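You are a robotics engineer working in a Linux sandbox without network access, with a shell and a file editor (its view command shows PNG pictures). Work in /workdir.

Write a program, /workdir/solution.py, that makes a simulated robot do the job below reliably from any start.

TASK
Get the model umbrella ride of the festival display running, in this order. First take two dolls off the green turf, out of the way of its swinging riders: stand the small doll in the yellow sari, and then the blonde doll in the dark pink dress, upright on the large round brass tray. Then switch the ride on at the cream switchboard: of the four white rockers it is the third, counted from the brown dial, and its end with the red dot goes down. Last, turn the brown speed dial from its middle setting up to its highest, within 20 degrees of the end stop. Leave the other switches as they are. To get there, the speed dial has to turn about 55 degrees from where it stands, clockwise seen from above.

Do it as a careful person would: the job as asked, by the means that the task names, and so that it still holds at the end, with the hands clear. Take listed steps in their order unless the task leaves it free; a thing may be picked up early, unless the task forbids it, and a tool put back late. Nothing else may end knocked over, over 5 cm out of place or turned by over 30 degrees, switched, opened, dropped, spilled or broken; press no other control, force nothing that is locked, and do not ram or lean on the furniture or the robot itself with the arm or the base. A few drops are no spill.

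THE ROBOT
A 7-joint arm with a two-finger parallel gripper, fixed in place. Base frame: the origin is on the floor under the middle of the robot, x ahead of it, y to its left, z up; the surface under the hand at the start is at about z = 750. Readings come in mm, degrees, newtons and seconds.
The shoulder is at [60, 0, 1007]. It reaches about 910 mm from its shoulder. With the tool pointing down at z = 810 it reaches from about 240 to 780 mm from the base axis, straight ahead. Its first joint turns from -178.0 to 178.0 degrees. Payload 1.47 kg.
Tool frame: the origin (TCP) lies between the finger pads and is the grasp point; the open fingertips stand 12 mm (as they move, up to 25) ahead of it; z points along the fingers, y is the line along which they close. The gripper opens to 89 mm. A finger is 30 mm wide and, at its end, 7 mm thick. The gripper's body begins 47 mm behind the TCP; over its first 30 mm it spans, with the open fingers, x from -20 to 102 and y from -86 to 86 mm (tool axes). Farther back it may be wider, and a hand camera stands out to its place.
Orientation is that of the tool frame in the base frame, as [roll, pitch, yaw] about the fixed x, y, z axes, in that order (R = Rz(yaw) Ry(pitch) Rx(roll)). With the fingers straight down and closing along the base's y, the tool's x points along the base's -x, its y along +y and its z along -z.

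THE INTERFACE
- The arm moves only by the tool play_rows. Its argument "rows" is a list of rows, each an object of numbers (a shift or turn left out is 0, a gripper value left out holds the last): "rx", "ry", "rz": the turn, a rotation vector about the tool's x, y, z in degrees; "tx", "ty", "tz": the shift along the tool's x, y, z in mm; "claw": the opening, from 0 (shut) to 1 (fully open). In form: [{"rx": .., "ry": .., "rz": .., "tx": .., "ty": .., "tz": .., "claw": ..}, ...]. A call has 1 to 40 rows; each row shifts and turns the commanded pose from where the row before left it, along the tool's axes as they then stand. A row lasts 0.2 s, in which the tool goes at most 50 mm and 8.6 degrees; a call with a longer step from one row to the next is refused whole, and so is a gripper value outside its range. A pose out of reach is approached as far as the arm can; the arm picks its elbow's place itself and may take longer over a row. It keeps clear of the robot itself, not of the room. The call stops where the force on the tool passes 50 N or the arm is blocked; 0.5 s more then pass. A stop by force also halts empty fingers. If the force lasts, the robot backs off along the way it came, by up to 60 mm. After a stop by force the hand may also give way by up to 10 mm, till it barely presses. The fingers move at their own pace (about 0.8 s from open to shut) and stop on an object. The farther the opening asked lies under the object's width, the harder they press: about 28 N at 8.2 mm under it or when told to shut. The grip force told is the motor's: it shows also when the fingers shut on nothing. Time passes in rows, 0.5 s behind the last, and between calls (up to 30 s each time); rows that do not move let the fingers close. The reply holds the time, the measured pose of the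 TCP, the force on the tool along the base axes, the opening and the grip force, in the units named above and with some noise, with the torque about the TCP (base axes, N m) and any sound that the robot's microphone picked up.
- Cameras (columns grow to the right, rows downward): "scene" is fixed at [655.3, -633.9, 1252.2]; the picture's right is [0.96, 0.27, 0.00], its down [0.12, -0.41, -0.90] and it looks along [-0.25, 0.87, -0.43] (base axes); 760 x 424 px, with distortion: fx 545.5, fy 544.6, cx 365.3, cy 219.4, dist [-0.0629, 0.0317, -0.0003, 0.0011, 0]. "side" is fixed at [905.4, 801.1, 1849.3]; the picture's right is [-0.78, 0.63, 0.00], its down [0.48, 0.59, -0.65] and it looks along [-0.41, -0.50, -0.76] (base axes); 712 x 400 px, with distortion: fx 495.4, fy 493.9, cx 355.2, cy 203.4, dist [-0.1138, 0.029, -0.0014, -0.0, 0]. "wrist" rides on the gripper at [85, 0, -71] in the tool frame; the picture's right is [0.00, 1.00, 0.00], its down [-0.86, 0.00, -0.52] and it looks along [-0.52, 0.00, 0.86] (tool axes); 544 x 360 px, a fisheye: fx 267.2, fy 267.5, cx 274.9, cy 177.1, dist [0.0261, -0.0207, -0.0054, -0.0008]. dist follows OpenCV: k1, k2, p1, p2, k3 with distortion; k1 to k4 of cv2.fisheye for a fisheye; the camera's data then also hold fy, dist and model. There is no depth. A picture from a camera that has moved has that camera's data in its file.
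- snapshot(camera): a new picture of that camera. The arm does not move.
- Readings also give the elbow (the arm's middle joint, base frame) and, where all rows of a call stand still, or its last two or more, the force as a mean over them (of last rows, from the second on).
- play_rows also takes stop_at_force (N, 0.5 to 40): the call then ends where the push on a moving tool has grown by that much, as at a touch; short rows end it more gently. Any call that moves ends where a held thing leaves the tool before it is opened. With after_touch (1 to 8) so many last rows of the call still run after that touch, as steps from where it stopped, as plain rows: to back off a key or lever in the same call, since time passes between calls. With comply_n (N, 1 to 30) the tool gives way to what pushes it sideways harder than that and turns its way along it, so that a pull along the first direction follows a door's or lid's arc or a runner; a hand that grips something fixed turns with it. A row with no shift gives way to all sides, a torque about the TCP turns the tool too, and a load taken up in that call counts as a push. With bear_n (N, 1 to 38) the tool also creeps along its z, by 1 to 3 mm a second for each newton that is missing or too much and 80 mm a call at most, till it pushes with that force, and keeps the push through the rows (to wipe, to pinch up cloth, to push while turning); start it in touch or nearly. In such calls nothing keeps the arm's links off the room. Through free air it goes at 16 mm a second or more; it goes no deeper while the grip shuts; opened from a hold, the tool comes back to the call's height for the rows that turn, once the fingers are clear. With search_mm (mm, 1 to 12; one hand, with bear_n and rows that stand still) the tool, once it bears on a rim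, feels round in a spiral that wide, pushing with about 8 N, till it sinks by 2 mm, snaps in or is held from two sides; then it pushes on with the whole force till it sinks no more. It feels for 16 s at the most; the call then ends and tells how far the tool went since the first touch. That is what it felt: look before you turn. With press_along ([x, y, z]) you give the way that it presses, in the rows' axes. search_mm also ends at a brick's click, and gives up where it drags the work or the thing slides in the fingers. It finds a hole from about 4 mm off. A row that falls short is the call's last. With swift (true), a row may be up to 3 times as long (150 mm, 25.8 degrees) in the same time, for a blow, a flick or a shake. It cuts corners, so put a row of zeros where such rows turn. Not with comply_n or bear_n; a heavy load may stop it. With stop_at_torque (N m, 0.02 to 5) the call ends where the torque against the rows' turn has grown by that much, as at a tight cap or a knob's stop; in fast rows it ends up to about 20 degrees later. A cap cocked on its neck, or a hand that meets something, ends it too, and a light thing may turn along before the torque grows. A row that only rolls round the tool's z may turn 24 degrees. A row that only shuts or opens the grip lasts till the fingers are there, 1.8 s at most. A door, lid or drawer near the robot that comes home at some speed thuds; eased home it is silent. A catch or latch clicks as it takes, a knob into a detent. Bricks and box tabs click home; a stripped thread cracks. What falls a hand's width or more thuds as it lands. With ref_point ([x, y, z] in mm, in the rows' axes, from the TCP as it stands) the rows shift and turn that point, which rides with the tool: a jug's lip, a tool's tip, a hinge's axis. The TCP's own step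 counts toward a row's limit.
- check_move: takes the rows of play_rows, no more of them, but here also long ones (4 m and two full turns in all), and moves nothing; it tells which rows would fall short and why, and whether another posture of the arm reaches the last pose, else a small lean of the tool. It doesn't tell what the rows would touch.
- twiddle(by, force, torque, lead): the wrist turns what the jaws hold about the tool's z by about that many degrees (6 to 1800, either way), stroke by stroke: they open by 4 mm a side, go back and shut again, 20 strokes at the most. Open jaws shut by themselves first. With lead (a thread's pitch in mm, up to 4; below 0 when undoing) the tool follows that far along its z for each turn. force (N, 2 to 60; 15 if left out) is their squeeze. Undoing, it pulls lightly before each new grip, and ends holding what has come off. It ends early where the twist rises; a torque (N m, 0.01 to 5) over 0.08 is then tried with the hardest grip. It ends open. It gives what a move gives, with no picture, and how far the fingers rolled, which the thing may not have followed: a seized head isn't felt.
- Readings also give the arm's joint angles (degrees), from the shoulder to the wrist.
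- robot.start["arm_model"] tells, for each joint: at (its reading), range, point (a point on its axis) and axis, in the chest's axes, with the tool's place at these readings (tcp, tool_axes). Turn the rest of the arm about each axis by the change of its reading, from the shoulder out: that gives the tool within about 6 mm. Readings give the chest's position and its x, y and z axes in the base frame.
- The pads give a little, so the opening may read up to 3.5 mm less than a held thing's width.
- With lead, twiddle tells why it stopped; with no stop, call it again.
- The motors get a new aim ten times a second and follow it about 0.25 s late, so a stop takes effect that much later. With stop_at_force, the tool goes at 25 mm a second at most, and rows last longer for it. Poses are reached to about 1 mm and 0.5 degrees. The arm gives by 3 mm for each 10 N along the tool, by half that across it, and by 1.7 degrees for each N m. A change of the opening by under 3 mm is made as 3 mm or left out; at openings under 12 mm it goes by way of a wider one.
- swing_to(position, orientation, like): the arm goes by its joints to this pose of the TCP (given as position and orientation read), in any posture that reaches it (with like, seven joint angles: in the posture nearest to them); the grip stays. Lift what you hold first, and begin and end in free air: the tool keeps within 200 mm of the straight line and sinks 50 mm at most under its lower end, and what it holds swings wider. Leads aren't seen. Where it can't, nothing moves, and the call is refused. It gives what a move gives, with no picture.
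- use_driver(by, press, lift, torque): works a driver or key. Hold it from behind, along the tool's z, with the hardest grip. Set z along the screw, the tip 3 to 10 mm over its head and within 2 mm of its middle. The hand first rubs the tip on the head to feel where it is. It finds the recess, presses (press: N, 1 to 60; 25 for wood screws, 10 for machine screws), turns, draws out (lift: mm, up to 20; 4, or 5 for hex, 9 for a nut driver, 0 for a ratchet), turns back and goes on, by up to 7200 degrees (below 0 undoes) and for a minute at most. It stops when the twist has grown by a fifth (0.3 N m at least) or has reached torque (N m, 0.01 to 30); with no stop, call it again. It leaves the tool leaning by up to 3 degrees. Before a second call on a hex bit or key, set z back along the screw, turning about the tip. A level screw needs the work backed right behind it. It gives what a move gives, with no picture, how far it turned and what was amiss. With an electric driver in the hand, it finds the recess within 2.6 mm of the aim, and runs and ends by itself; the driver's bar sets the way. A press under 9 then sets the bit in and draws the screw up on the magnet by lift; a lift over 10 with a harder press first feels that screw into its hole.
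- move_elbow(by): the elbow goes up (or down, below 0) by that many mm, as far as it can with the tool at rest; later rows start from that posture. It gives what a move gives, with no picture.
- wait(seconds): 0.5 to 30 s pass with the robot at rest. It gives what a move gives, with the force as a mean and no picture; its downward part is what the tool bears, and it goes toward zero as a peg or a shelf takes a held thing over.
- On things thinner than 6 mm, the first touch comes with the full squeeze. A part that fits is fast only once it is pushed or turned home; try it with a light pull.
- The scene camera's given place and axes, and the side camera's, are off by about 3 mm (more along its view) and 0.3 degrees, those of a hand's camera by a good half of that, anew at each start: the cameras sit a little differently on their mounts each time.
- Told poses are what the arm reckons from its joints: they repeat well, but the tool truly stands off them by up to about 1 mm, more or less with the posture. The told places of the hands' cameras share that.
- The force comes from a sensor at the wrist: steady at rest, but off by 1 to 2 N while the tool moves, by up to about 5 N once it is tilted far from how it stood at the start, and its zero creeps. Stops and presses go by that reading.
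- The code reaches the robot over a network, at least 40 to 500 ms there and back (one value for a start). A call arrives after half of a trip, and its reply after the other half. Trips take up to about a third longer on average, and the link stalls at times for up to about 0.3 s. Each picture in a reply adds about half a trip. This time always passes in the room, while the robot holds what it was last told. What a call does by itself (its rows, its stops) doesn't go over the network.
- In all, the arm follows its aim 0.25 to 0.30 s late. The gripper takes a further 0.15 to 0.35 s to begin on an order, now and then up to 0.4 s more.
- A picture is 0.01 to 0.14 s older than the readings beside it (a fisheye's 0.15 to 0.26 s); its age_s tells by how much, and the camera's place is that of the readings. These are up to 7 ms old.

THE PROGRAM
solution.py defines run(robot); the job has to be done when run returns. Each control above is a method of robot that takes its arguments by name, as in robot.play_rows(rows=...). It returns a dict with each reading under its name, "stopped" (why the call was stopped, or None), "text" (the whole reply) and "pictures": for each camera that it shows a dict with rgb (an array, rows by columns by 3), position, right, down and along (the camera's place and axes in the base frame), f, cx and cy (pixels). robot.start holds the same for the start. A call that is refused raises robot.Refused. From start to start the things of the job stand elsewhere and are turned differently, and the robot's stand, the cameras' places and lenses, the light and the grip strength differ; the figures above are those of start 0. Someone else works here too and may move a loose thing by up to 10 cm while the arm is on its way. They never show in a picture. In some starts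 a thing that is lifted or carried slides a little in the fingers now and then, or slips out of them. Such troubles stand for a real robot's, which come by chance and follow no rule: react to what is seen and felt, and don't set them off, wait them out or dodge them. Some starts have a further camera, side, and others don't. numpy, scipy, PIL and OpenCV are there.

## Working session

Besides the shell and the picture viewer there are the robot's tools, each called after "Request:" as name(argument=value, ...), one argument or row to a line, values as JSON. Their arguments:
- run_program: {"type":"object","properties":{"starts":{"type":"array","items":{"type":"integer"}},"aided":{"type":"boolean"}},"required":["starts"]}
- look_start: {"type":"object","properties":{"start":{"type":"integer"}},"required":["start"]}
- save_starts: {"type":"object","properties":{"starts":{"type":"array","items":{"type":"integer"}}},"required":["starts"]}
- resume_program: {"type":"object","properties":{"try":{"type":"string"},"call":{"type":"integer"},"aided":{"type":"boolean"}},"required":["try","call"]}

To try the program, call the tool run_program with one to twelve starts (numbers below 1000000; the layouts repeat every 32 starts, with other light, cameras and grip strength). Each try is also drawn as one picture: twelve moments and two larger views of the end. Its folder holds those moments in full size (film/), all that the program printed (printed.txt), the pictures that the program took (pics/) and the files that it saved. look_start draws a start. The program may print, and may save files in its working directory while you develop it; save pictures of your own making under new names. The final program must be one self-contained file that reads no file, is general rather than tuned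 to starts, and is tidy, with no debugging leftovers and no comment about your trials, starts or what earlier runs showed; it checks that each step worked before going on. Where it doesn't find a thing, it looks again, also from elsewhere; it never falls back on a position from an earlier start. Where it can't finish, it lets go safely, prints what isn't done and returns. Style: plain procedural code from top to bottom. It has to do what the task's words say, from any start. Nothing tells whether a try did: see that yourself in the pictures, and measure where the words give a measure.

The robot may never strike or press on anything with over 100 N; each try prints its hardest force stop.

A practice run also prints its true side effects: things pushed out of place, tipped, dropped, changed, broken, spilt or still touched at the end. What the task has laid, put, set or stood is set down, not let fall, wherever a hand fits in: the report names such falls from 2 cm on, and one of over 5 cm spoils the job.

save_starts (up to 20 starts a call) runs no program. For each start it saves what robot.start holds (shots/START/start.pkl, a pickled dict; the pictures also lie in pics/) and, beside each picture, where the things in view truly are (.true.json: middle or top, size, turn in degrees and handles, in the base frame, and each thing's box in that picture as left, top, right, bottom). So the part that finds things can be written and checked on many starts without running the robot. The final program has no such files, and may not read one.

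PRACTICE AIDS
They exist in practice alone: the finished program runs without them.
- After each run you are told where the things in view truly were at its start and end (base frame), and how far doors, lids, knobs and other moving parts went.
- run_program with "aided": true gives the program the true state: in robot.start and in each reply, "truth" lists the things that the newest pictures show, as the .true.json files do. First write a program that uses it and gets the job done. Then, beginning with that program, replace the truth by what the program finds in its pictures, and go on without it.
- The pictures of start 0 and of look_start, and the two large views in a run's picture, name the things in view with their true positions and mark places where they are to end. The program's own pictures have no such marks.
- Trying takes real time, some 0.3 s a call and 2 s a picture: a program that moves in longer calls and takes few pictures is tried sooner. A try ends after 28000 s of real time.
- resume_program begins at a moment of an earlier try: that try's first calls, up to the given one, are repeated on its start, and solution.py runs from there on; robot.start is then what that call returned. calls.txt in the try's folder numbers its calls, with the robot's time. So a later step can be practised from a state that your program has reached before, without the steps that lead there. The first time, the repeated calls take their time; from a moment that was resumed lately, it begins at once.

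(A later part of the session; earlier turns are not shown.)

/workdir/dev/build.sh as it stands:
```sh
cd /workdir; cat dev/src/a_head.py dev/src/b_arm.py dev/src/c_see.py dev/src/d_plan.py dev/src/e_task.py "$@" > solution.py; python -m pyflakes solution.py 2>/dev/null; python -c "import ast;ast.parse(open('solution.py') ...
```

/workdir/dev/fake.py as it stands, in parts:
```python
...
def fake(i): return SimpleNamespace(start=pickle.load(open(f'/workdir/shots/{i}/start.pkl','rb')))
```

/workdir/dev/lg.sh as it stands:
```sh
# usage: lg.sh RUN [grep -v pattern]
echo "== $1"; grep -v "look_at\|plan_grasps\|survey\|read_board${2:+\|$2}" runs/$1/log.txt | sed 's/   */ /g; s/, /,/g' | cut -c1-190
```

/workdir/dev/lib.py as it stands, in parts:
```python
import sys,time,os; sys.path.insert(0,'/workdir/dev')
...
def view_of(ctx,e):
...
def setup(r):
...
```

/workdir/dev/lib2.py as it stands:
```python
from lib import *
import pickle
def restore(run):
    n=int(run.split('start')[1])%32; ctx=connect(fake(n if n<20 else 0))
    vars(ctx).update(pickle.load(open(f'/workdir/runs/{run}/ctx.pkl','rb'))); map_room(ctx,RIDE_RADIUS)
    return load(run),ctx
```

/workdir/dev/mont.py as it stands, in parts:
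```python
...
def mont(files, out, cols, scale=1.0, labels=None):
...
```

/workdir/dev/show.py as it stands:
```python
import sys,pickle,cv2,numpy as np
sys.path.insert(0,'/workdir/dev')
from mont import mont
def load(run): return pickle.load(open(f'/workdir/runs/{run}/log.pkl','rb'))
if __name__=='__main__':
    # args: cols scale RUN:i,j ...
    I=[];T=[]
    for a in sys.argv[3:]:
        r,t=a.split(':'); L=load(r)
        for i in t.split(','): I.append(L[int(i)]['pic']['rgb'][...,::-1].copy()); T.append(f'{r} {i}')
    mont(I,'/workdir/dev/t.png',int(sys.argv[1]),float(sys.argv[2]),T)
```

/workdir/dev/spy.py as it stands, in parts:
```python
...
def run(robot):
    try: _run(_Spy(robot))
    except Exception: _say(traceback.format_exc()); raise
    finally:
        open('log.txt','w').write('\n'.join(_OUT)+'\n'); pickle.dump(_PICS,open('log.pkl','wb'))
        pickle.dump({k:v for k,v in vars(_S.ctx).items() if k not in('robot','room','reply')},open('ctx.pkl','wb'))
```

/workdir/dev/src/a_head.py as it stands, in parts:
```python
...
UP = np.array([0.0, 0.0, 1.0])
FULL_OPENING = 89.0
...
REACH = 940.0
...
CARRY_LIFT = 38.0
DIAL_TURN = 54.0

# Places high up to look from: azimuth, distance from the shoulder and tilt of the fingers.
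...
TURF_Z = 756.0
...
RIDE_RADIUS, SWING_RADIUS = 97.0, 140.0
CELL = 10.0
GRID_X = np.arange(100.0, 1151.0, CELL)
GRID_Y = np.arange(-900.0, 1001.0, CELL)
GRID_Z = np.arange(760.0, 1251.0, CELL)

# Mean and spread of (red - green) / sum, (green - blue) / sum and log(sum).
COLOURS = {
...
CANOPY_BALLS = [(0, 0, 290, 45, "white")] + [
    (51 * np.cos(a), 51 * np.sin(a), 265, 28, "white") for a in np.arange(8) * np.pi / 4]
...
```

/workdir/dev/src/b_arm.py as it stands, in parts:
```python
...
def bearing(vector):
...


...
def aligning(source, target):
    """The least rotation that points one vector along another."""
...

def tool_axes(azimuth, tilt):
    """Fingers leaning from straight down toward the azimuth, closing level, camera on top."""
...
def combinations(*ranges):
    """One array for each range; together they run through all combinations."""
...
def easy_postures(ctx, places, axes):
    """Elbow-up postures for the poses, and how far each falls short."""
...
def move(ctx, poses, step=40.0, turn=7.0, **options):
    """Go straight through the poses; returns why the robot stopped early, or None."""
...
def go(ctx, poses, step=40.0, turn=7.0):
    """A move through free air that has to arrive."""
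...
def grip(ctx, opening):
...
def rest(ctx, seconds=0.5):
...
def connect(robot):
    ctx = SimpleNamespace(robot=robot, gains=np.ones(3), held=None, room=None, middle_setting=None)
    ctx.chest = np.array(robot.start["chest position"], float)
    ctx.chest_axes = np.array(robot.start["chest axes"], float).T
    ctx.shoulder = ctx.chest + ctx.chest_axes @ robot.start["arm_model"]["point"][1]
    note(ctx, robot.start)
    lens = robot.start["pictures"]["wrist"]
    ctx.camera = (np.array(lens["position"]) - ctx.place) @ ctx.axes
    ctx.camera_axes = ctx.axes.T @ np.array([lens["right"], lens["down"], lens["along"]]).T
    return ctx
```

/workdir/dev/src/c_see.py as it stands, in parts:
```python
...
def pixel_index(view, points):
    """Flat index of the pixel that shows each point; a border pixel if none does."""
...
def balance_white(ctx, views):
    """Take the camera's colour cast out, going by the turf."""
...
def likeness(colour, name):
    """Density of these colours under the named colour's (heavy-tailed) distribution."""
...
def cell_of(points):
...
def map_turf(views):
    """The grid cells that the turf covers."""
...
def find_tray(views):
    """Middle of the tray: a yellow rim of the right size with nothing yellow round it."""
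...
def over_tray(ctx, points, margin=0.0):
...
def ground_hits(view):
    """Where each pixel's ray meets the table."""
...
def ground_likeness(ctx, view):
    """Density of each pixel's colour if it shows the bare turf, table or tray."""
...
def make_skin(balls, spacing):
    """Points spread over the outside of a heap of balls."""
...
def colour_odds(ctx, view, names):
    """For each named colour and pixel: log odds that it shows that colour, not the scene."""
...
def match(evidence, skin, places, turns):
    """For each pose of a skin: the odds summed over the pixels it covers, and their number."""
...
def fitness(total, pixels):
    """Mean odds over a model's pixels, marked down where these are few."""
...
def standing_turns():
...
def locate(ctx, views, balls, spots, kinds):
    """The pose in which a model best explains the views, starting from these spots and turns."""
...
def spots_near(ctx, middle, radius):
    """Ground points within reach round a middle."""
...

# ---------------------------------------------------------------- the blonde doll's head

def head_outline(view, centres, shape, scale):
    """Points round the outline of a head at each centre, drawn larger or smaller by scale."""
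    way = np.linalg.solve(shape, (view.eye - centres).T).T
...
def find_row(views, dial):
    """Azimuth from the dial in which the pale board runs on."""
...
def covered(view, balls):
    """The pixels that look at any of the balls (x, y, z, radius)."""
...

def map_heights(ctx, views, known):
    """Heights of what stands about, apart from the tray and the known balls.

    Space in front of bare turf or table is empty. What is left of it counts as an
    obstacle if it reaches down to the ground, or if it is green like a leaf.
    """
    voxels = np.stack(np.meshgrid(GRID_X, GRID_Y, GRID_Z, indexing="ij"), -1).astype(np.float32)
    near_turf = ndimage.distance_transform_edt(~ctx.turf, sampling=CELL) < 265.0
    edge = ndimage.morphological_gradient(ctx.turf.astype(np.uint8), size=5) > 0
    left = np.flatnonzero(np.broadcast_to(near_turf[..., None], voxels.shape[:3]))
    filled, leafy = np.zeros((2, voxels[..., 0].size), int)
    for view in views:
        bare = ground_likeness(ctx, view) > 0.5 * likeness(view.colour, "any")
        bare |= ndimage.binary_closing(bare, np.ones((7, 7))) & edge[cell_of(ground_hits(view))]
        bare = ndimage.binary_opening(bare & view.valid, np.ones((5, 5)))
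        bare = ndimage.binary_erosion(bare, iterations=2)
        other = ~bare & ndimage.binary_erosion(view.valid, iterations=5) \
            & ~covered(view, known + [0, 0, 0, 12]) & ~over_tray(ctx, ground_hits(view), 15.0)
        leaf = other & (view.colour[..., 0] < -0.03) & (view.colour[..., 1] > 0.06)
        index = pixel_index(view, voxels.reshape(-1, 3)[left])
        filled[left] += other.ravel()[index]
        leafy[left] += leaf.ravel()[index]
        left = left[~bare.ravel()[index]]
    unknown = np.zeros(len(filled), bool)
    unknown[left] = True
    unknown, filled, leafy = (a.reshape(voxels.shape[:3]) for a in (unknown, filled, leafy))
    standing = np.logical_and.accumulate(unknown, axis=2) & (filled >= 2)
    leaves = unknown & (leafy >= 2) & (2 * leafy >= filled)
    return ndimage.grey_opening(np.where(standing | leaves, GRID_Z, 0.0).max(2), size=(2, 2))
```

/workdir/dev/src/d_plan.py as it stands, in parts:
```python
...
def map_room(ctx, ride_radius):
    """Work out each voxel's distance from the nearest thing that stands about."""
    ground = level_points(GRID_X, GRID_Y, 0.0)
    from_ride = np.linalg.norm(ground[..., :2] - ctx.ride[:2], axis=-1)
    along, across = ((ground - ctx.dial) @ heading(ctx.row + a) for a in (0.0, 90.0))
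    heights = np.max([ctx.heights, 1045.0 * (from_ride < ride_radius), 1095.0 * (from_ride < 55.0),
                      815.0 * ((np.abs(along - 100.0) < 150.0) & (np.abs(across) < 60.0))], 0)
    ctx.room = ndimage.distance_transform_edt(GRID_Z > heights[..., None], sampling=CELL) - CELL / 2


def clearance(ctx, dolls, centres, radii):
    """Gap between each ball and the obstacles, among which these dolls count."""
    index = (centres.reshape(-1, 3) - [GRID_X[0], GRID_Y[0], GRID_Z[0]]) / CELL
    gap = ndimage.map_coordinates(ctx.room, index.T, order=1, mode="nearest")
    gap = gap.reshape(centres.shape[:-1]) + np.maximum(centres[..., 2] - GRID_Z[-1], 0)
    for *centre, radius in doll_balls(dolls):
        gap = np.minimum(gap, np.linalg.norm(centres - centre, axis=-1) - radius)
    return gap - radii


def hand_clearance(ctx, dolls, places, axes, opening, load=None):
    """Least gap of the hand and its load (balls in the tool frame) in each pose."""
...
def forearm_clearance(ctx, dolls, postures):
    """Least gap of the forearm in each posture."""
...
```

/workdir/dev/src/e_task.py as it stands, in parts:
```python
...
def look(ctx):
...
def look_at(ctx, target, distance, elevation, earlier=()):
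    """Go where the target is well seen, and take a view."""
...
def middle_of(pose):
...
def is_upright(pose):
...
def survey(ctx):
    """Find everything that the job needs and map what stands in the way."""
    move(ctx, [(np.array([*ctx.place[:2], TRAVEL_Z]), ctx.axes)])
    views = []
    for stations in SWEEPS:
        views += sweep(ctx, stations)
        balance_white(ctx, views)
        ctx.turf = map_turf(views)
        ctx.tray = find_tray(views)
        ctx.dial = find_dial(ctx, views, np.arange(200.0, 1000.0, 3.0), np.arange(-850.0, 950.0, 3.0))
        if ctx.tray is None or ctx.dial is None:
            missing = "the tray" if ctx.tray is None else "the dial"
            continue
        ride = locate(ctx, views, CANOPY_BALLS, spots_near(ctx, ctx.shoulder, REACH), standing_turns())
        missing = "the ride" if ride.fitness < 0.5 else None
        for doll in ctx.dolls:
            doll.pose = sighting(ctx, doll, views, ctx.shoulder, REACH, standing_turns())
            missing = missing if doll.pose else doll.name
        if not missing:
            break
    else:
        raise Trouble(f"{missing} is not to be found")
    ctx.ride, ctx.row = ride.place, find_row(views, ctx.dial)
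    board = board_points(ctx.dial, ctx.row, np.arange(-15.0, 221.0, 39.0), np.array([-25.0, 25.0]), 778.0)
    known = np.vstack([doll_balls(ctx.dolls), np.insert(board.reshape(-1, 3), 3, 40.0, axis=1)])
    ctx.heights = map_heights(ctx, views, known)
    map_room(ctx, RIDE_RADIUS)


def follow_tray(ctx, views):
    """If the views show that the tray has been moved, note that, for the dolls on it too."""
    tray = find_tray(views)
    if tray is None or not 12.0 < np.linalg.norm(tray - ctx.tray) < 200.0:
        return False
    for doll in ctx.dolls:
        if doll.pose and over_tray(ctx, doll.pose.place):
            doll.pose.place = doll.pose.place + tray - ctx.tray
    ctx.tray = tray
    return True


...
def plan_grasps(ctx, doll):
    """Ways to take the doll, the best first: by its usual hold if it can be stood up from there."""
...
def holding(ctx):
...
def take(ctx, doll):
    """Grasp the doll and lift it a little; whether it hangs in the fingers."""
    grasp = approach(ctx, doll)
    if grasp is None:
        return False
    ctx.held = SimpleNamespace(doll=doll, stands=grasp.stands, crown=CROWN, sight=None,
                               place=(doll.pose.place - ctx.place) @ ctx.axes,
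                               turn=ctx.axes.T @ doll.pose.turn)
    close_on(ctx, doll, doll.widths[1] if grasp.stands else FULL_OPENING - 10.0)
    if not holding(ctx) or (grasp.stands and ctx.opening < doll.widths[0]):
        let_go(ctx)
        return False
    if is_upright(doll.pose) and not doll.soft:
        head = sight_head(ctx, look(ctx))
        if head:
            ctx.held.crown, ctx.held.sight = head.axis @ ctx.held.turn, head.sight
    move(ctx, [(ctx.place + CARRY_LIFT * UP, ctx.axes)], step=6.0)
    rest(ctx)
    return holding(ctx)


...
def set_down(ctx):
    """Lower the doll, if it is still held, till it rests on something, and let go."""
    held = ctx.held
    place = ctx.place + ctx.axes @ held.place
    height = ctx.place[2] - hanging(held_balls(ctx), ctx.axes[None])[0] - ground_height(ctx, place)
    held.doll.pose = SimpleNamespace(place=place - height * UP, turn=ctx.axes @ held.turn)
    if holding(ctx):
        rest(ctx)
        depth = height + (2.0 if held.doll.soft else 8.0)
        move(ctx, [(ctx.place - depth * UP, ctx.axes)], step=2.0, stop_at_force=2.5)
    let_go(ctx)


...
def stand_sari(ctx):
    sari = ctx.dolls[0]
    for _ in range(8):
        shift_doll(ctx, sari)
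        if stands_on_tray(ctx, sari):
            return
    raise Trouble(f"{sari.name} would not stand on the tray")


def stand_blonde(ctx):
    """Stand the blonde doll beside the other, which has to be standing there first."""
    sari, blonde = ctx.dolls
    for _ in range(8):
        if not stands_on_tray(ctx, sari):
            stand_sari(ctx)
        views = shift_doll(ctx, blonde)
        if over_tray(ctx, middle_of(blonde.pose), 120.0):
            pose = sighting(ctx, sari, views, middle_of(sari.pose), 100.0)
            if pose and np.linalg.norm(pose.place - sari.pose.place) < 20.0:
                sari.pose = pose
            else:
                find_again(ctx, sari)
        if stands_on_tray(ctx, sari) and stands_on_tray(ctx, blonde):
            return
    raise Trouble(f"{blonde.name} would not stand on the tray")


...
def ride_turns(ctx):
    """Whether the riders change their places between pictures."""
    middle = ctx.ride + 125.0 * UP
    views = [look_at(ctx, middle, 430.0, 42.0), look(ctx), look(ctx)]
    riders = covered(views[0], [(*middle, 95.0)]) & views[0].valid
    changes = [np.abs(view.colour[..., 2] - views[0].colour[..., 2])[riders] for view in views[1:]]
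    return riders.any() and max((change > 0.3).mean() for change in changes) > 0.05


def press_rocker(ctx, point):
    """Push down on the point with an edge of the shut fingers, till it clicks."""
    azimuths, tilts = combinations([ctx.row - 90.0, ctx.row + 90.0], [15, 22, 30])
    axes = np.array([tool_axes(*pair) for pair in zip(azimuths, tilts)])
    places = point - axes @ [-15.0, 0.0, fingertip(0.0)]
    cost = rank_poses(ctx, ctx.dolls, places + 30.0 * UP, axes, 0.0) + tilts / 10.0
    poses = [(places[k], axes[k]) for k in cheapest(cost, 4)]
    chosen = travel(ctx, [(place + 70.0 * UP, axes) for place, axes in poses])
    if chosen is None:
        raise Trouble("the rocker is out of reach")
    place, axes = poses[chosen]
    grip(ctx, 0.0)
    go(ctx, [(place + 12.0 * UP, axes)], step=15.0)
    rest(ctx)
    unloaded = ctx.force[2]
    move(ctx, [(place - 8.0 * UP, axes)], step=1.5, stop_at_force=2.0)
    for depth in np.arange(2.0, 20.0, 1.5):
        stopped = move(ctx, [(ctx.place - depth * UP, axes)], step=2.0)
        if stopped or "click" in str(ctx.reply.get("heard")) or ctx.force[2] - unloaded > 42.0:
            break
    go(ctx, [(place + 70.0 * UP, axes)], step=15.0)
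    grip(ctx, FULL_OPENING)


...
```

```bash
cd /workdir/dev; cat > t10.py <<'E'
from lib2 import *
import sys,glob,json
for run in ['017_start2','017_start3','017_start6','017_start7','015_start1','015_start4']:
    L=load(run); n=int(run.split('start')[1]); ctx=connect(fake(n))
    V=[view_of(ctx,e) for e in L[:8]]; balance_white(ctx,V); ctx.turf=map_turf(V); ctx.tray=find_tray(V)
    T={}
    for l in L:
        for t in l['truth'] or []: T.setdefault(t['name'],t)
    c=np.array(T['umbrella ride canopy']['centre'])
    r=locate(ctx,V,CANOPY_BALLS,spots_near(ctx,ctx.shoulder,REACH),standing_turns()); print(run,c,r.place.round(),round(r.total),round(r.fitness,2))
    sk=make_skin(CANOPY_BALLS,14.); ev=[(v,colour_odds(ctx,v,sk.names)) for v in V]
    sp=spots_near(ctx,ctx.shoulder,REACH); tu=np.tile(np.eye(3),(len(sp),1,1))
    tot,pix=match(ev,sk,sp,tu)
    for name,sc in (('fit',fitness(tot,pix)),('tot',tot),('f2',tot/(pix+10000))):
        ch=[]
        for k in np.argsort(-sc):
            if all(np.linalg.norm(sp[k]-sp[j])>120 for j in ch): ch.append(k)
            if len(ch)==3: break
        print('  ',name,[(sp[k][:2].astype(int).tolist(),round(sc[k],2),round(pix[k])) for k in ch])
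E
python t10.py; python show.py 4 0.7 017_start2:0,1,2,3,4,5,6,7
```

```text
017_start2 [ 812.  119. 1041.] [ 696. -680.  756.] 9966 2.21
   fit [([668, -710], np.float64(2.29), 3634), ([808, 116], np.float64(2.02), 28943), ([570, -780], np.float64(1.54), 1930)]
   tot [([808, 116], np.float64(58935.52), 28943), ([696, -682], np.float64(10148.29), 4251), ([598, -612], np.float64(6643.59), 6780)]
   f2 [([808, 116], np.float64(1.51), 28943), ([696, -682], np.float64(0.71), 4251), ([598, -752], np.float64(0.44), 2800)]
017_start3 [ 812.  469. 1041.] [810. 468. 756.] 30982 2.16
   fit [([808, 466], np.float64(2.15), 14448), ([696, -682], np.float64(0.25), 4207), ([206, -206], np.float64(0.15), 293)]
   tot [([808, 466], np.float64(31709.25), 14448), ([696, -682], np.float64(1140.11), 4207), ([584, -780], np.float64(320.85), 2121)]
   f2 [([808, 466], np.float64(1.3), 14448), ([696, -682], np.float64(0.08), 4207), ([584, -780], np.float64(0.03), 2121)]
017_start6 [ 812.  219. 1041.] [811. 220. 756.] 54499 2.14
   fit [([808, 228], np.float64(2.04), 26062), ([150, 284], np.float64(1.03), 560), ([178, -374], np.float64(0.8), 2022)]
   tot [([808, 228], np.float64(53670.06), 26062), ([206, -416], np.float64(4334.19), 6333), ([220, -276], np.float64(2124.31), 4098)]
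   f2 [([808, 228], np.float64(1.49), 26062), ([206, -416], np.float64(0.27), 6333), ([220, -276], np.float64(0.15), 4098)]
017_start7 [ 812.  419. 1041.] [811. 420. 756.] 36313 2.21
   fit [([808, 424], np.float64(2.17), 16315), ([192, -206], np.float64(0.36), 141), ([178, 214], np.float64(0.29), 70)]
   tot [([808, 424], np.float64(36076.63), 16315), ([206, -276], np.float64(409.59), 2858), ([178, 214], np.float64(106.82), 70)]
   f2 [([808, 424], np.float64(1.37), 16315), ([206, -276], np.float64(0.03), 2858), ([178, 214], np.float64(0.01), 70)]
015_start1 [ 812.  519. 1041.] [811. 520. 756.] 26585 2.14
   fit [([808, 522], np.float64(2.09), 12288), ([206, -276], np.float64(0.47), 2848), ([178, 214], np.float64(0.12), 70)]
   tot [([808, 522], np.float64(26291.0), 12288), ([206, -276], np.float64(1492.21), 2848), ([178, 214], np.float64(45.7), 70)]
   f2 [([808, 522], np.float64(1.18), 12288), ([206, -276], np.float64(0.12), 2848), ([178, 214], np.float64(0.0), 70)]
015_start4 [ 862.  169. 1041.] [860. 170. 756.] 45731 2.17
   fit [([864, 172], np.float64(2.19), 20707), ([206, -206], np.float64(0.72), 502), ([178, 326], np.float64(0.07), 1000)]
   tot [([864, 172], np.float64(45910.69), 20707), ([206, -206], np.float64(578.53), 502), ([178, 326], np.float64(94.37), 1000)]
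   f2 [([864, 172], np.float64(1.5), 20707), ([206, -206], np.float64(0.06), 502), ([178, 326], np.float64(0.01), 1000)]
```

View /workdir/dev/t.png

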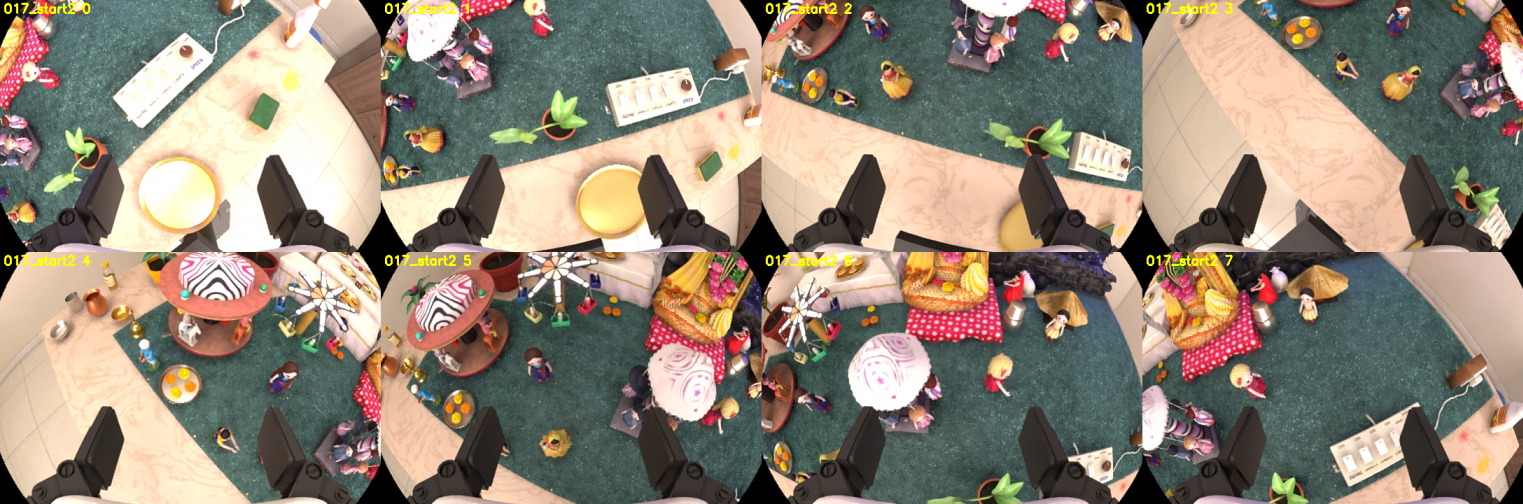

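```bash
cd /workdir/dev; sh lg.sh 017_start3 2>/dev/null | tail -5; cd ..; sh dev/lg.sh 017_start3 | tail -32; cd dev; cat > t11.py <<'E'
from lib2 import *
L,ctx=restore('017_start3')
b=ctx.dolls[1]; print(b.pose.place, bearing(b.pose.turn[:,0]), ctx.ride)
G=plan_grasps(ctx,b)
for g in G: print(bearing(g.axes[:,1])+90, np.degrees(np.arctan2(g.axes[2,0],-g.axes[2,2])), g.stands)
pose=b.pose
turns, tilts = combinations(range(-180, 180, 10), range(30, 81, 10))
pt=pose.place+pose.turn@b.hold
axes=np.array([tool_axes(*p) for p in zip(bearing(pt-ctx.shoulder)+turns,tilts)]); places=np.tile(pt,(len(axes),1))
post,short=easy_postures(ctx,places,axes)
g1=hand_clearance(ctx,[ctx.dolls[0]],places,axes,89.); g2=forearm_clearance(ctx,[ctx.dolls[0]],post)
g3=hand_clearance(ctx,[ctx.dolls[0]],places-80*axes[:,:,2],axes,89.)
for k in range(len(axes)):
    if short[k]<5: print(turns[k]+round(bearing(pt-ctx.shoulder)),tilts[k],short[k].round(1),g1[k].round(),g2[k].round(),g3[k].round(),post[k].round())
import matplotlib; matplotlib.use('Agg')
E
python t11.py 2>&1 | head -70
```

```text
== 017_start3
 173.1 approach -> None tcp[432,62,899] w88.9 g0.0 J[94,-34,-90,127,-8,70,-116] [ye 387,122,713 y-125 t103]
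 173.1 take -> False tcp[432,62,899] w88.9 g0.0 J[94,-34,-90,127,-8,70,-116] [ye 387,122,713 y-125 t103]
 186.0 sighting -> pose([388,117,787] y-107 t108 q1.20 tot10213) [ye 387,122,713 y-125 t103]
 195.1 sighting -> pose([395,117,792] y-125 t111 q1.08 tot14685) [ye 387,122,713 y-125 t103]
 197.7 sighting -> pose([395,115,793] y-123 t110 q1.09 tot36358) [ye 387,122,713 y-125 t103]
 202.2 approach -> grasp(z88 up0 az129 tilt30 R) tcp[396,111,796] w88.9 g0.1 J[102,-64,-98,137,-43,62,-89] [ye 387,122,713 y-125 t103]
 215.4 close_on -> None tcp[396,111,797] w45.2 g12.5 J[102,-64,-97,137,-43,62,-90] [ye 388,127,710 y-119 t104]
 216.6 ! call143 row 4: the held thing left the tool; the commanded heard=None z=815.3 F=[-0.1,0.1,-0.3] w=42.1 [ye 392,128,727 y-126 t98][bl 876,310,756 y134 t0]
 217.6 take -> True tcp[396,111,815] w42.9 g4.3 J[100,-63,-94,137,-41,64,-89] [ye 392,129,728 y-126 t97]
 227.6 close_on -> None tcp[400,304,832] w35.1 g15.4 J[130,-52,-100,136,-39,34,-52] [ye 403,322,746 y-147 t97]
 229.6 carry -> True tcp[402,387,826] w35.1 g15.3 J[149,-47,-109,130,-41,24,-34] [ye 408,404,741 y-156 t97]
 229.6 bring_nearer -> None tcp[402,387,826] w35.1 g15.3 J[149,-47,-109,130,-41,24,-34] [ye 408,404,741 y-156 t97]
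 234.4 ! call152 row 15: the force on the tool changed by as much as heard=None z=800.7 F=[0.2,0.3,0.0] w=34.7 [ye 407,404,706 y-151 t104][bl 876,310,756 y134 t0]
 241.7 set_down -> None tcp[408,347,870] w88.9 g0.1 J[134,-47,-97,134,-38,32,-38] [ye 406,405,709 y-152 t103]
 255.8 sighting -> pose([405,402,782] y-152 t105 q1.56 tot12534) [ye 406,405,709 y-152 t103]
 263.3 sighting -> pose([408,401,781] y-154 t101 q1.57 tot12129) [ye 406,405,709 y-152 t103]
 265.9 sighting -> pose([409,399,781] y-154 t101 q1.53 tot26897) [ye 406,405,709 y-152 t103]
 270.7 approach -> grasp(z132 up12 az-65 tilt-30 S) tcp[425,357,784] w88.9 g0.1 J[47,24,-12,122,55,43,57] [ye 406,405,709 y-152 t103]
 281.8 close_on -> None tcp[424,356,784] w35.9 g12.5 J[47,24,-12,121,55,44,57] [ye 404,405,708 y-149 t103]
 284.9 take -> True tcp[424,356,821] w35.1 g9.9 J[47,19,-13,122,50,46,62] [ye 405,403,730 y-161 t76]
 291.7 carry -> True tcp[364,195,922] w34.7 g9.7 J[82,26,-26,112,-33,101,144] [ye 370,171,780 y173 t11]
 298.2 ! call192 row 18: the force on the tool changed by as much as heard=None z=891.8 F=[0.6,-0.1,0.7] w=34.7 [ye 370,170,750 y173 t11][bl 876,310,756 y134 t0]
 305.1 set_down -> None tcp[352,270,918] w88.9 g0.1 J[82,36,-22,95,-28,108,143] [ye 378,163,754 y-168 t0]
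 313.4 sighting -> pose([379,163,839] y-160 t0 q1.37 tot10438) [ye 378,163,754 y-168 t0]
 313.4 approach RAISED Trouble('there is no way to take the blonde doll')
 313.4 take RAISED Trouble('there is no way to take the blonde doll')
 319.6 approach RAISED Trouble('there is no way to take the blonde doll')
 319.6 take RAISED Trouble('there is no way to take the blonde doll')
 320.6 approach RAISED Trouble('there is no way to take the blonde doll')
 320.6 take RAISED Trouble('there is no way to take the blonde doll')
 321.7 approach RAISED Trouble('there is no way to take the blonde doll')
 321.7 take RAISED Trouble('there is no way to take the blonde doll')
[873.3 309.3 756. ] 134.59999999999997 [810. 468. 756.]
0.0 50.0 0.0 -14.0 -10.0 -10.0 [ 27.  71. -13.  38. -20.  27.  42.]
10.0 50.0 0.0 -3.0 -23.0 12.0 [ 24.  68.  -8.  46. -11.  18.  23.]
20.0 50.0 0.0 8.0 -29.0 35.0 [20. 67. -0. 48. -0. 15.  0.]
30.0 50.0 0.0 18.0 -25.0 47.0 [ 16.  68.   8.  46.  11.  18. -23.]
40.0 50.0 0.0 21.0 -15.0 60.0 [ 14.  71.  13.  38.  20.  27. -42.]
-10.0 60.0 0.0 -22.0 -6.0 -22.0 [ 32.  73. -22.  39. -38.  27.  72.]
0.0 60.0 0.0 -14.0 -30.0 -0.0 [ 33.  69. -26.  50. -29.  11.  61.]
10.0 60.0 0.0 -2.0 -53.0 21.0 [ 29.  67. -20.  55. -14.   1.  35.]
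20.0 60.0 0.0 11.0 -63.0 37.0 [20. 66. -0. 56. -0. -2.  0.]
30.0 60.0 0.0 18.0 -55.0 47.0 [ 11.  67.  20.  55.  13.   1. -35.]
40.0 60.0 0.0 21.0 -35.0 65.0 [  8.  69.  26.  50.  29.  11. -60.]
50.0 60.0 0.0 26.0 -13.0 79.0 [  9.  73.  22.  39.  38.  27. -72.]
-20.0 70.0 1.6 -22.0 1.0 -22.0 [ 35.  85. -39.  22. -33.  39.  85.]
-10.0 70.0 0.0 -22.0 -12.0 -18.0 [ 37.  73. -33.  45. -53.  21.  95.]
0.0 70.0 0.0 -14.0 -41.0 3.0 [ 41.  75. -50.  53. -34.   0.  85.]
10.0 70.0 0.0 -1.0 -67.0 9.0 [ 37.  74. -39.  57.  -6. -13.  46.]
20.0 70.0 0.0 13.0 -67.0 -20.0 [ 20.  70.  -0.  57.   0. -17.   0.]
30.0 70.0 0.0 19.0 -67.0 2.0 [  3.  74.  39.  57.   6. -13. -46.]
40.0 70.0 0.0 21.0 -48.0 44.0 [ -0.  75.  50.  53.  34.   0. -85.]
50.0 70.0 0.0 26.0 -18.0 69.0 [  4.  73.  33.  45.  53.  21. -95.]
60.0 70.0 1.6 33.0 5.0 91.0 [  6.  85.  39.  22.  33.  39. -85.]
-20.0 80.0 0.0 -22.0 -6.0 -22.0 [ 33.  86. -25.  21. -65.  43. 101.]
-10.0 80.0 0.0 -22.0 -12.0 -16.0 [ 39.  75. -39.  45. -73.  23. 119.]
0.0 80.0 0.0 -14.0 -51.0 -5.0 [ 49.  89. -79.  55. -24.  -6. 106.]
10.0 80.0 0.0 -1.0 -67.0 -19.0 [ 42.  86. -57.  55.  14. -20.  47.]
20.0 80.0 0.0 6.0 -67.0 -55.0 [ 20.  78.  -0.  50.   0. -28.   0.]
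30.0 80.0 0.0 -2.0 -67.0 -14.0 [ -2.  86.  57.  55. -14. -20. -47.]
40.0 80.0 0.0 13.0 -48.0 1.0 [  -8.   89.   79.   55.   24.   -6. -106.]
50.0 80.0 0.0 27.0 -13.0 41.0 [   1.   75.   39.   45.   73.   23. -119.]
60.0 80.0 0.0 34.0 -8.0 75.0 [   8.   86.   25.   22.   65.   42. -102.]
Traceback (most recent call last):
  File "/workdir/dev/t11.py", line 15, in <module>
    import matplotlib; matplotlib.use('Agg')
    ^^^^^^^^^^^^^^^^^
ModuleNotFoundError: No module named 'matplotlib'
```

```bash
cd /workdir/dev; cat > t12.py <<'E'
from lib2 import *
import sys
I=[];T=[]
for run in sys.argv[1:]:
    L,ctx=restore(run)
    h=ctx.heights; im=cv2.applyColorMap(np.clip((h-750)/400*255,0,255).astype(np.uint8),cv2.COLORMAP_JET); im[h==0]=np.where(ctx.turf[h==0][:,None],60,0)
    im=cv2.resize(im[::-1,::-1],None,fx=4,fy=4,interpolation=cv2.INTER_NEAREST)
    T_={}
    for l in L:
        for t in l['truth'] or []: T_.setdefault(t['name'],t)
    for n in ['yellow sari doll','blonde doll','small potted plant','umbrella ride canopy','speed dial','large brass tray']:
        c=T_[n]['centre']; cv2.circle(im,(int((GRID_Y[-1]-c[1])/10*4+2),int((GRID_X[-1]-c[0])/10*4+2)),4,(255,255,255),1)
    I.append(im);T.append(run)
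    c=T_['small potted plant']['centre']; i,j=cell_of(np.array(c)); print(run,'max near plant',h[i-15:i+15,j-15:j+15].max())
mont(I,'t.png',2,1.0,T)
E
python t12.py 017_start2 017_start3 017_start6 017_start7
```

```text
017_start2 max near plant 960.0
017_start3 max near plant 980.0
017_start6 max near plant 940.0
017_start7 max near plant 1020.0
```

View /workdir/dev/t.png

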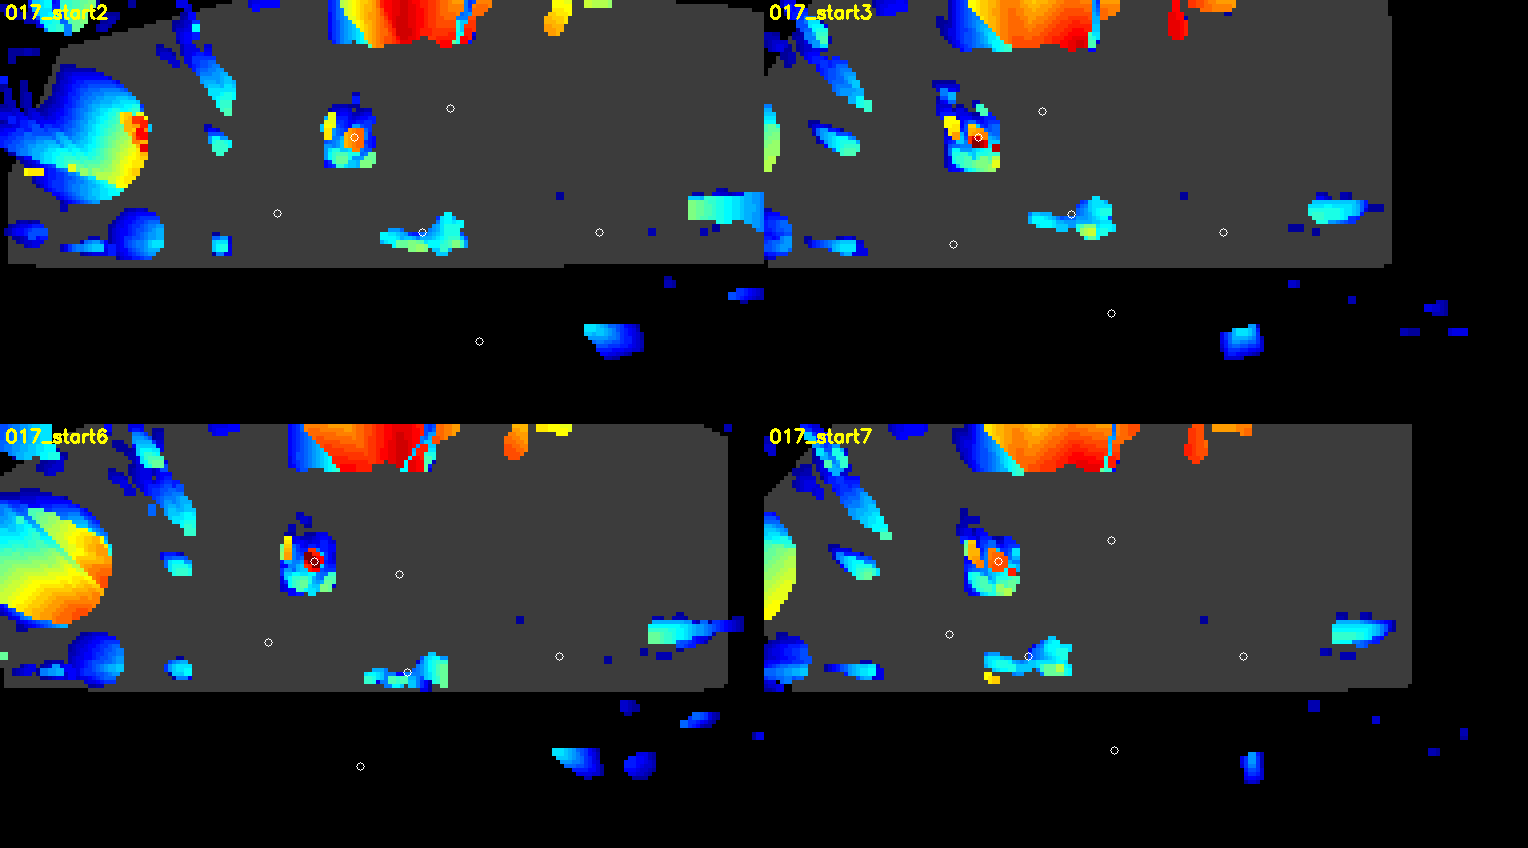

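```bash
cd /workdir/dev; cp -r src src_v2; python - <<'E'
import re
def sub(f,a,b):
    s=open('src/'+f).read(); assert s.count(a)==1,(f,a[:50],s.count(a)); open('src/'+f,'w').write(s.replace(a,b))
s=open('src/c_see.py').read()
i=s.index('def map_heights')
s=s[:i]+'''def bare_pixels(ctx, view):
    """The pixels that surely show the bare turf, table or tray."""
    edge = ndimage.morphological_gradient(ctx.turf.astype(np.uint8), size=5) > 0
    bare = ground_likeness(ctx, view) > 0.5 * likeness(view.colour, "any")
    bare |= ndimage.binary_closing(bare, np.ones((7, 7))) & edge[cell_of(ground_hits(view))]
    bare = ndimage.binary_opening(bare & view.valid, np.ones((5, 5)))
    return ndimage.binary_erosion(bare, iterations=2)


def voxel_pixels(view, voxels):
    """Flat index of the pixel that shows each of the voxels that are set."""
    return pixel_index(view, np.argwhere(voxels) * CELL + GRID_CORNER)


def carve(ctx, voxels, view):
    """Clear the voxels that the view shows to be empty: those in front of bare ground."""
    voxels[voxels.copy()] = ~bare_pixels(ctx, view).ravel()[voxel_pixels(view, voxels)]


def map_solids(ctx, views, known):
    """The voxels filled by what stands about, apart from the tray and the known balls.

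    What is not seen to be empty counts as an obstacle if it reaches down to the
    ground, or if it is green like a leaf.
    """
    near_turf = ndimage.distance_transform_edt(~ctx.turf, sampling=CELL) < 265.0
    left = np.repeat(near_turf[..., None], len(GRID_Z), 2)
    for view in views:
        carve(ctx, left, view)
    filled, leafy = np.zeros((2, *left.shape), int)
    for view in views:
        other = ndimage.binary_erosion(view.valid, iterations=5) \\
            & ~covered(view, known + [0, 0, 0, 12]) & ~over_tray(ctx, ground_hits(view), 15.0)
        leaf = other & (view.colour[..., 0] < -0.03) & (view.colour[..., 1] > 0.06)
        index = voxel_pixels(view, left)
        filled[left] += other.ravel()[index]
        leafy[left] += leaf.ravel()[index]
    standing = np.logical_and.accumulate(left, axis=2) & (filled >= 2)
    return standing | ((leafy >= 2) & (2 * leafy >= filled))
'''
open('src/c_see.py','w').write(s)
sub('a_head.py','GRID_Z = np.arange(760.0, 1251.0, CELL)\n','GRID_Z = np.arange(760.0, 1251.0, CELL)\nGRID_CORNER = np.array([GRID_X[0], GRID_Y[0], GRID_Z[0]])\n')
sub('d_plan.py','(centres.reshape(-1, 3) - [GRID_X[0], GRID_Y[0], GRID_Z[0]]) / CELL','(centres.reshape(-1, 3) - GRID_CORNER) / CELL')
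sub('d_plan.py','''    heights = np.max([ctx.heights, 1045.0''','''    seen = ndimage.grey_opening((ctx.solids * GRID_Z).max(2), size=(2, 2))
    heights = np.max([seen, 1045.0''')
sub('e_task.py','ctx.heights = map_heights(ctx, views, known)','ctx.solids = map_solids(ctx, views, known)')
sub('c_see.py','''

# ---------------------------------------------------------------- the blonde doll's head
''','''

def find_ride(ctx, views):
    """The ride's foot: where its white canopy explains the most pixels, or None."""
    skin, spots = make_skin(CANOPY_BALLS, 14.0), spots_near(ctx, ctx.shoulder, REACH)
    evidence = [(view, colour_odds(ctx, view, skin.names)) for view in views]
    total, _ = match(evidence, skin, spots, np.tile(np.eye(3), (len(spots), 1, 1)))
    spots = spots_near(ctx, spots[np.argmax(total)], 20.0)
    ride = locate(ctx, views, CANOPY_BALLS, spots, standing_turns())
    return ride.place if ride.fitness > 0.8 else None


# ---------------------------------------------------------------- the blonde doll's head
''')
sub('e_task.py','''        if ctx.tray is None or ctx.dial is None:
            missing = "the tray" if ctx.tray is None else "the dial"
            continue
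        ride = locate(ctx, views, CANOPY_BALLS, spots_near(ctx, ctx.shoulder, REACH), standing_turns())
        missing = "the ride" if ride.fitness < 0.5 else None
''','''        if ctx.tray is None or ctx.dial is None:
            missing = "the tray" if ctx.tray is None else "the dial"
            continue
        ctx.ride = find_ride(ctx, views)
        missing = "the ride" if ctx.ride is None else None
''')
sub('e_task.py','ctx.ride, ctx.row = ride.place, find_row(views, ctx.dial)','ctx.row = find_row(views, ctx.dial)')
sub('e_task.py','''def follow_tray(ctx, views):''','''def look_across(ctx, doll):
    """Look from low down between the doll and the tray, to see how high things there really are."""
    target = np.array([*(middle_of(doll.pose) + ctx.tray)[:2] / 2, TURF_Z + 130.0])
    for _ in range(2):
        ctx.low_views.append(look_at(ctx, target, 400.0, 32.0, ctx.low_views))
        carve(ctx, ctx.solids, ctx.low_views[-1])
        map_room(ctx, RIDE_RADIUS)


def follow_tray(ctx, views):''')
sub('e_task.py','''    sari = ctx.dolls[0]
    for _ in range(8):''','''    sari = ctx.dolls[0]
    look_across(ctx, sari)
    for _ in range(8):''')
sub('e_task.py','''    sari, blonde = ctx.dolls
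    for _ in range(8):''','''    sari, blonde = ctx.dolls
    look_across(ctx, blonde)
    for _ in range(8):''')
sub('b_arm.py','''    ctx = SimpleNamespace(robot=robot, gains=np.ones(3), held=None, room=None, middle_setting=None)
''','''    ctx = SimpleNamespace(robot=robot, gains=np.ones(3), held=None, room=None, low_views=[],
                          middle_setting=None)
''')
# sag
sub('e_task.py','''    move(ctx, [(ctx.place + CARRY_LIFT * UP, ctx.axes)], step=6.0)
    rest(ctx)
    return holding(ctx)
''','''    if grasp.stands and doll.soft and not is_upright(doll.pose):
        tip_held(ctx, (doll.pose.turn[:, 2] + np.tan(np.radians(SAG)) * UP) @ ctx.axes)
    move(ctx, [(ctx.place + CARRY_LIFT * UP, ctx.axes)], step=6.0)
    rest(ctx)
    return holding(ctx)


def tip_held(ctx, axis):
    """Note that the held doll has turned about its hold, and now hangs along this tool vector."""
    held = ctx.held
    hold = held.place + held.turn @ held.doll.hold
    held.turn = aligning(held.turn[:, 2], axis) @ held.turn
    held.place = hold - held.turn @ held.doll.hold
''')
sub('a_head.py','DIAL_TURN = 54.0\n','SAG = 19.0  # The cloth doll sags by this angle when it is lifted level by the neck.\nDIAL_TURN = 54.0\n')
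sub('e_task.py','depth = height + (2.0 if held.doll.soft else 8.0)','depth = height if held.doll.soft else height + 8.0')
sub('e_task.py','''    go(ctx, [(place + 70.0 * UP, axes)], step=15.0)
    grip(ctx, FULL_OPENING)
''','''    move(ctx, [(place + 70.0 * UP, axes)], step=15.0)
    grip(ctx, FULL_OPENING)
''')
sub('e_task.py','''    """Whether the riders change their places between pictures."""
    middle = ctx.ride + 125.0 * UP
    views = [look_at(ctx, middle, 430.0, 42.0), look(ctx), look(ctx)]
    riders = covered(views[0], [(*middle, 95.0)]) & views[0].valid
    changes = [np.abs(view.colour[..., 2] - views[0].colour[..., 2])[riders] for view in views[1:]]
    return riders.any() and max((change > 0.3).mean() for change in changes) > 0.05
''','''    """Whether the riders change their places between pictures, seen from one side or another."""
    middle, views = ctx.ride + 125.0 * UP, []
    for _ in range(2):
        views.append(look_at(ctx, middle, 430.0, 42.0, views))
        riders = covered(views[-1], [(*middle, 95.0)]) & views[-1].valid
        for _ in range(2):
            changed = np.abs(look(ctx).colour[..., 2] - views[-1].colour[..., 2]) > 0.3
            if (changed & riders).sum() > 0.05 * riders.sum():
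                return True
    return False
''')
E
sed -i "s/if k not in('robot','room','reply')/if k not in('robot','room','reply','low_views')/" spy.py
sed -i 's/h=ctx.heights;/h=ndimage.grey_opening((ctx.solids*GRID_Z).max(2),size=(2,2));/' t12.py
sh build.sh dev/spy.py
```

```text
(no output)
```

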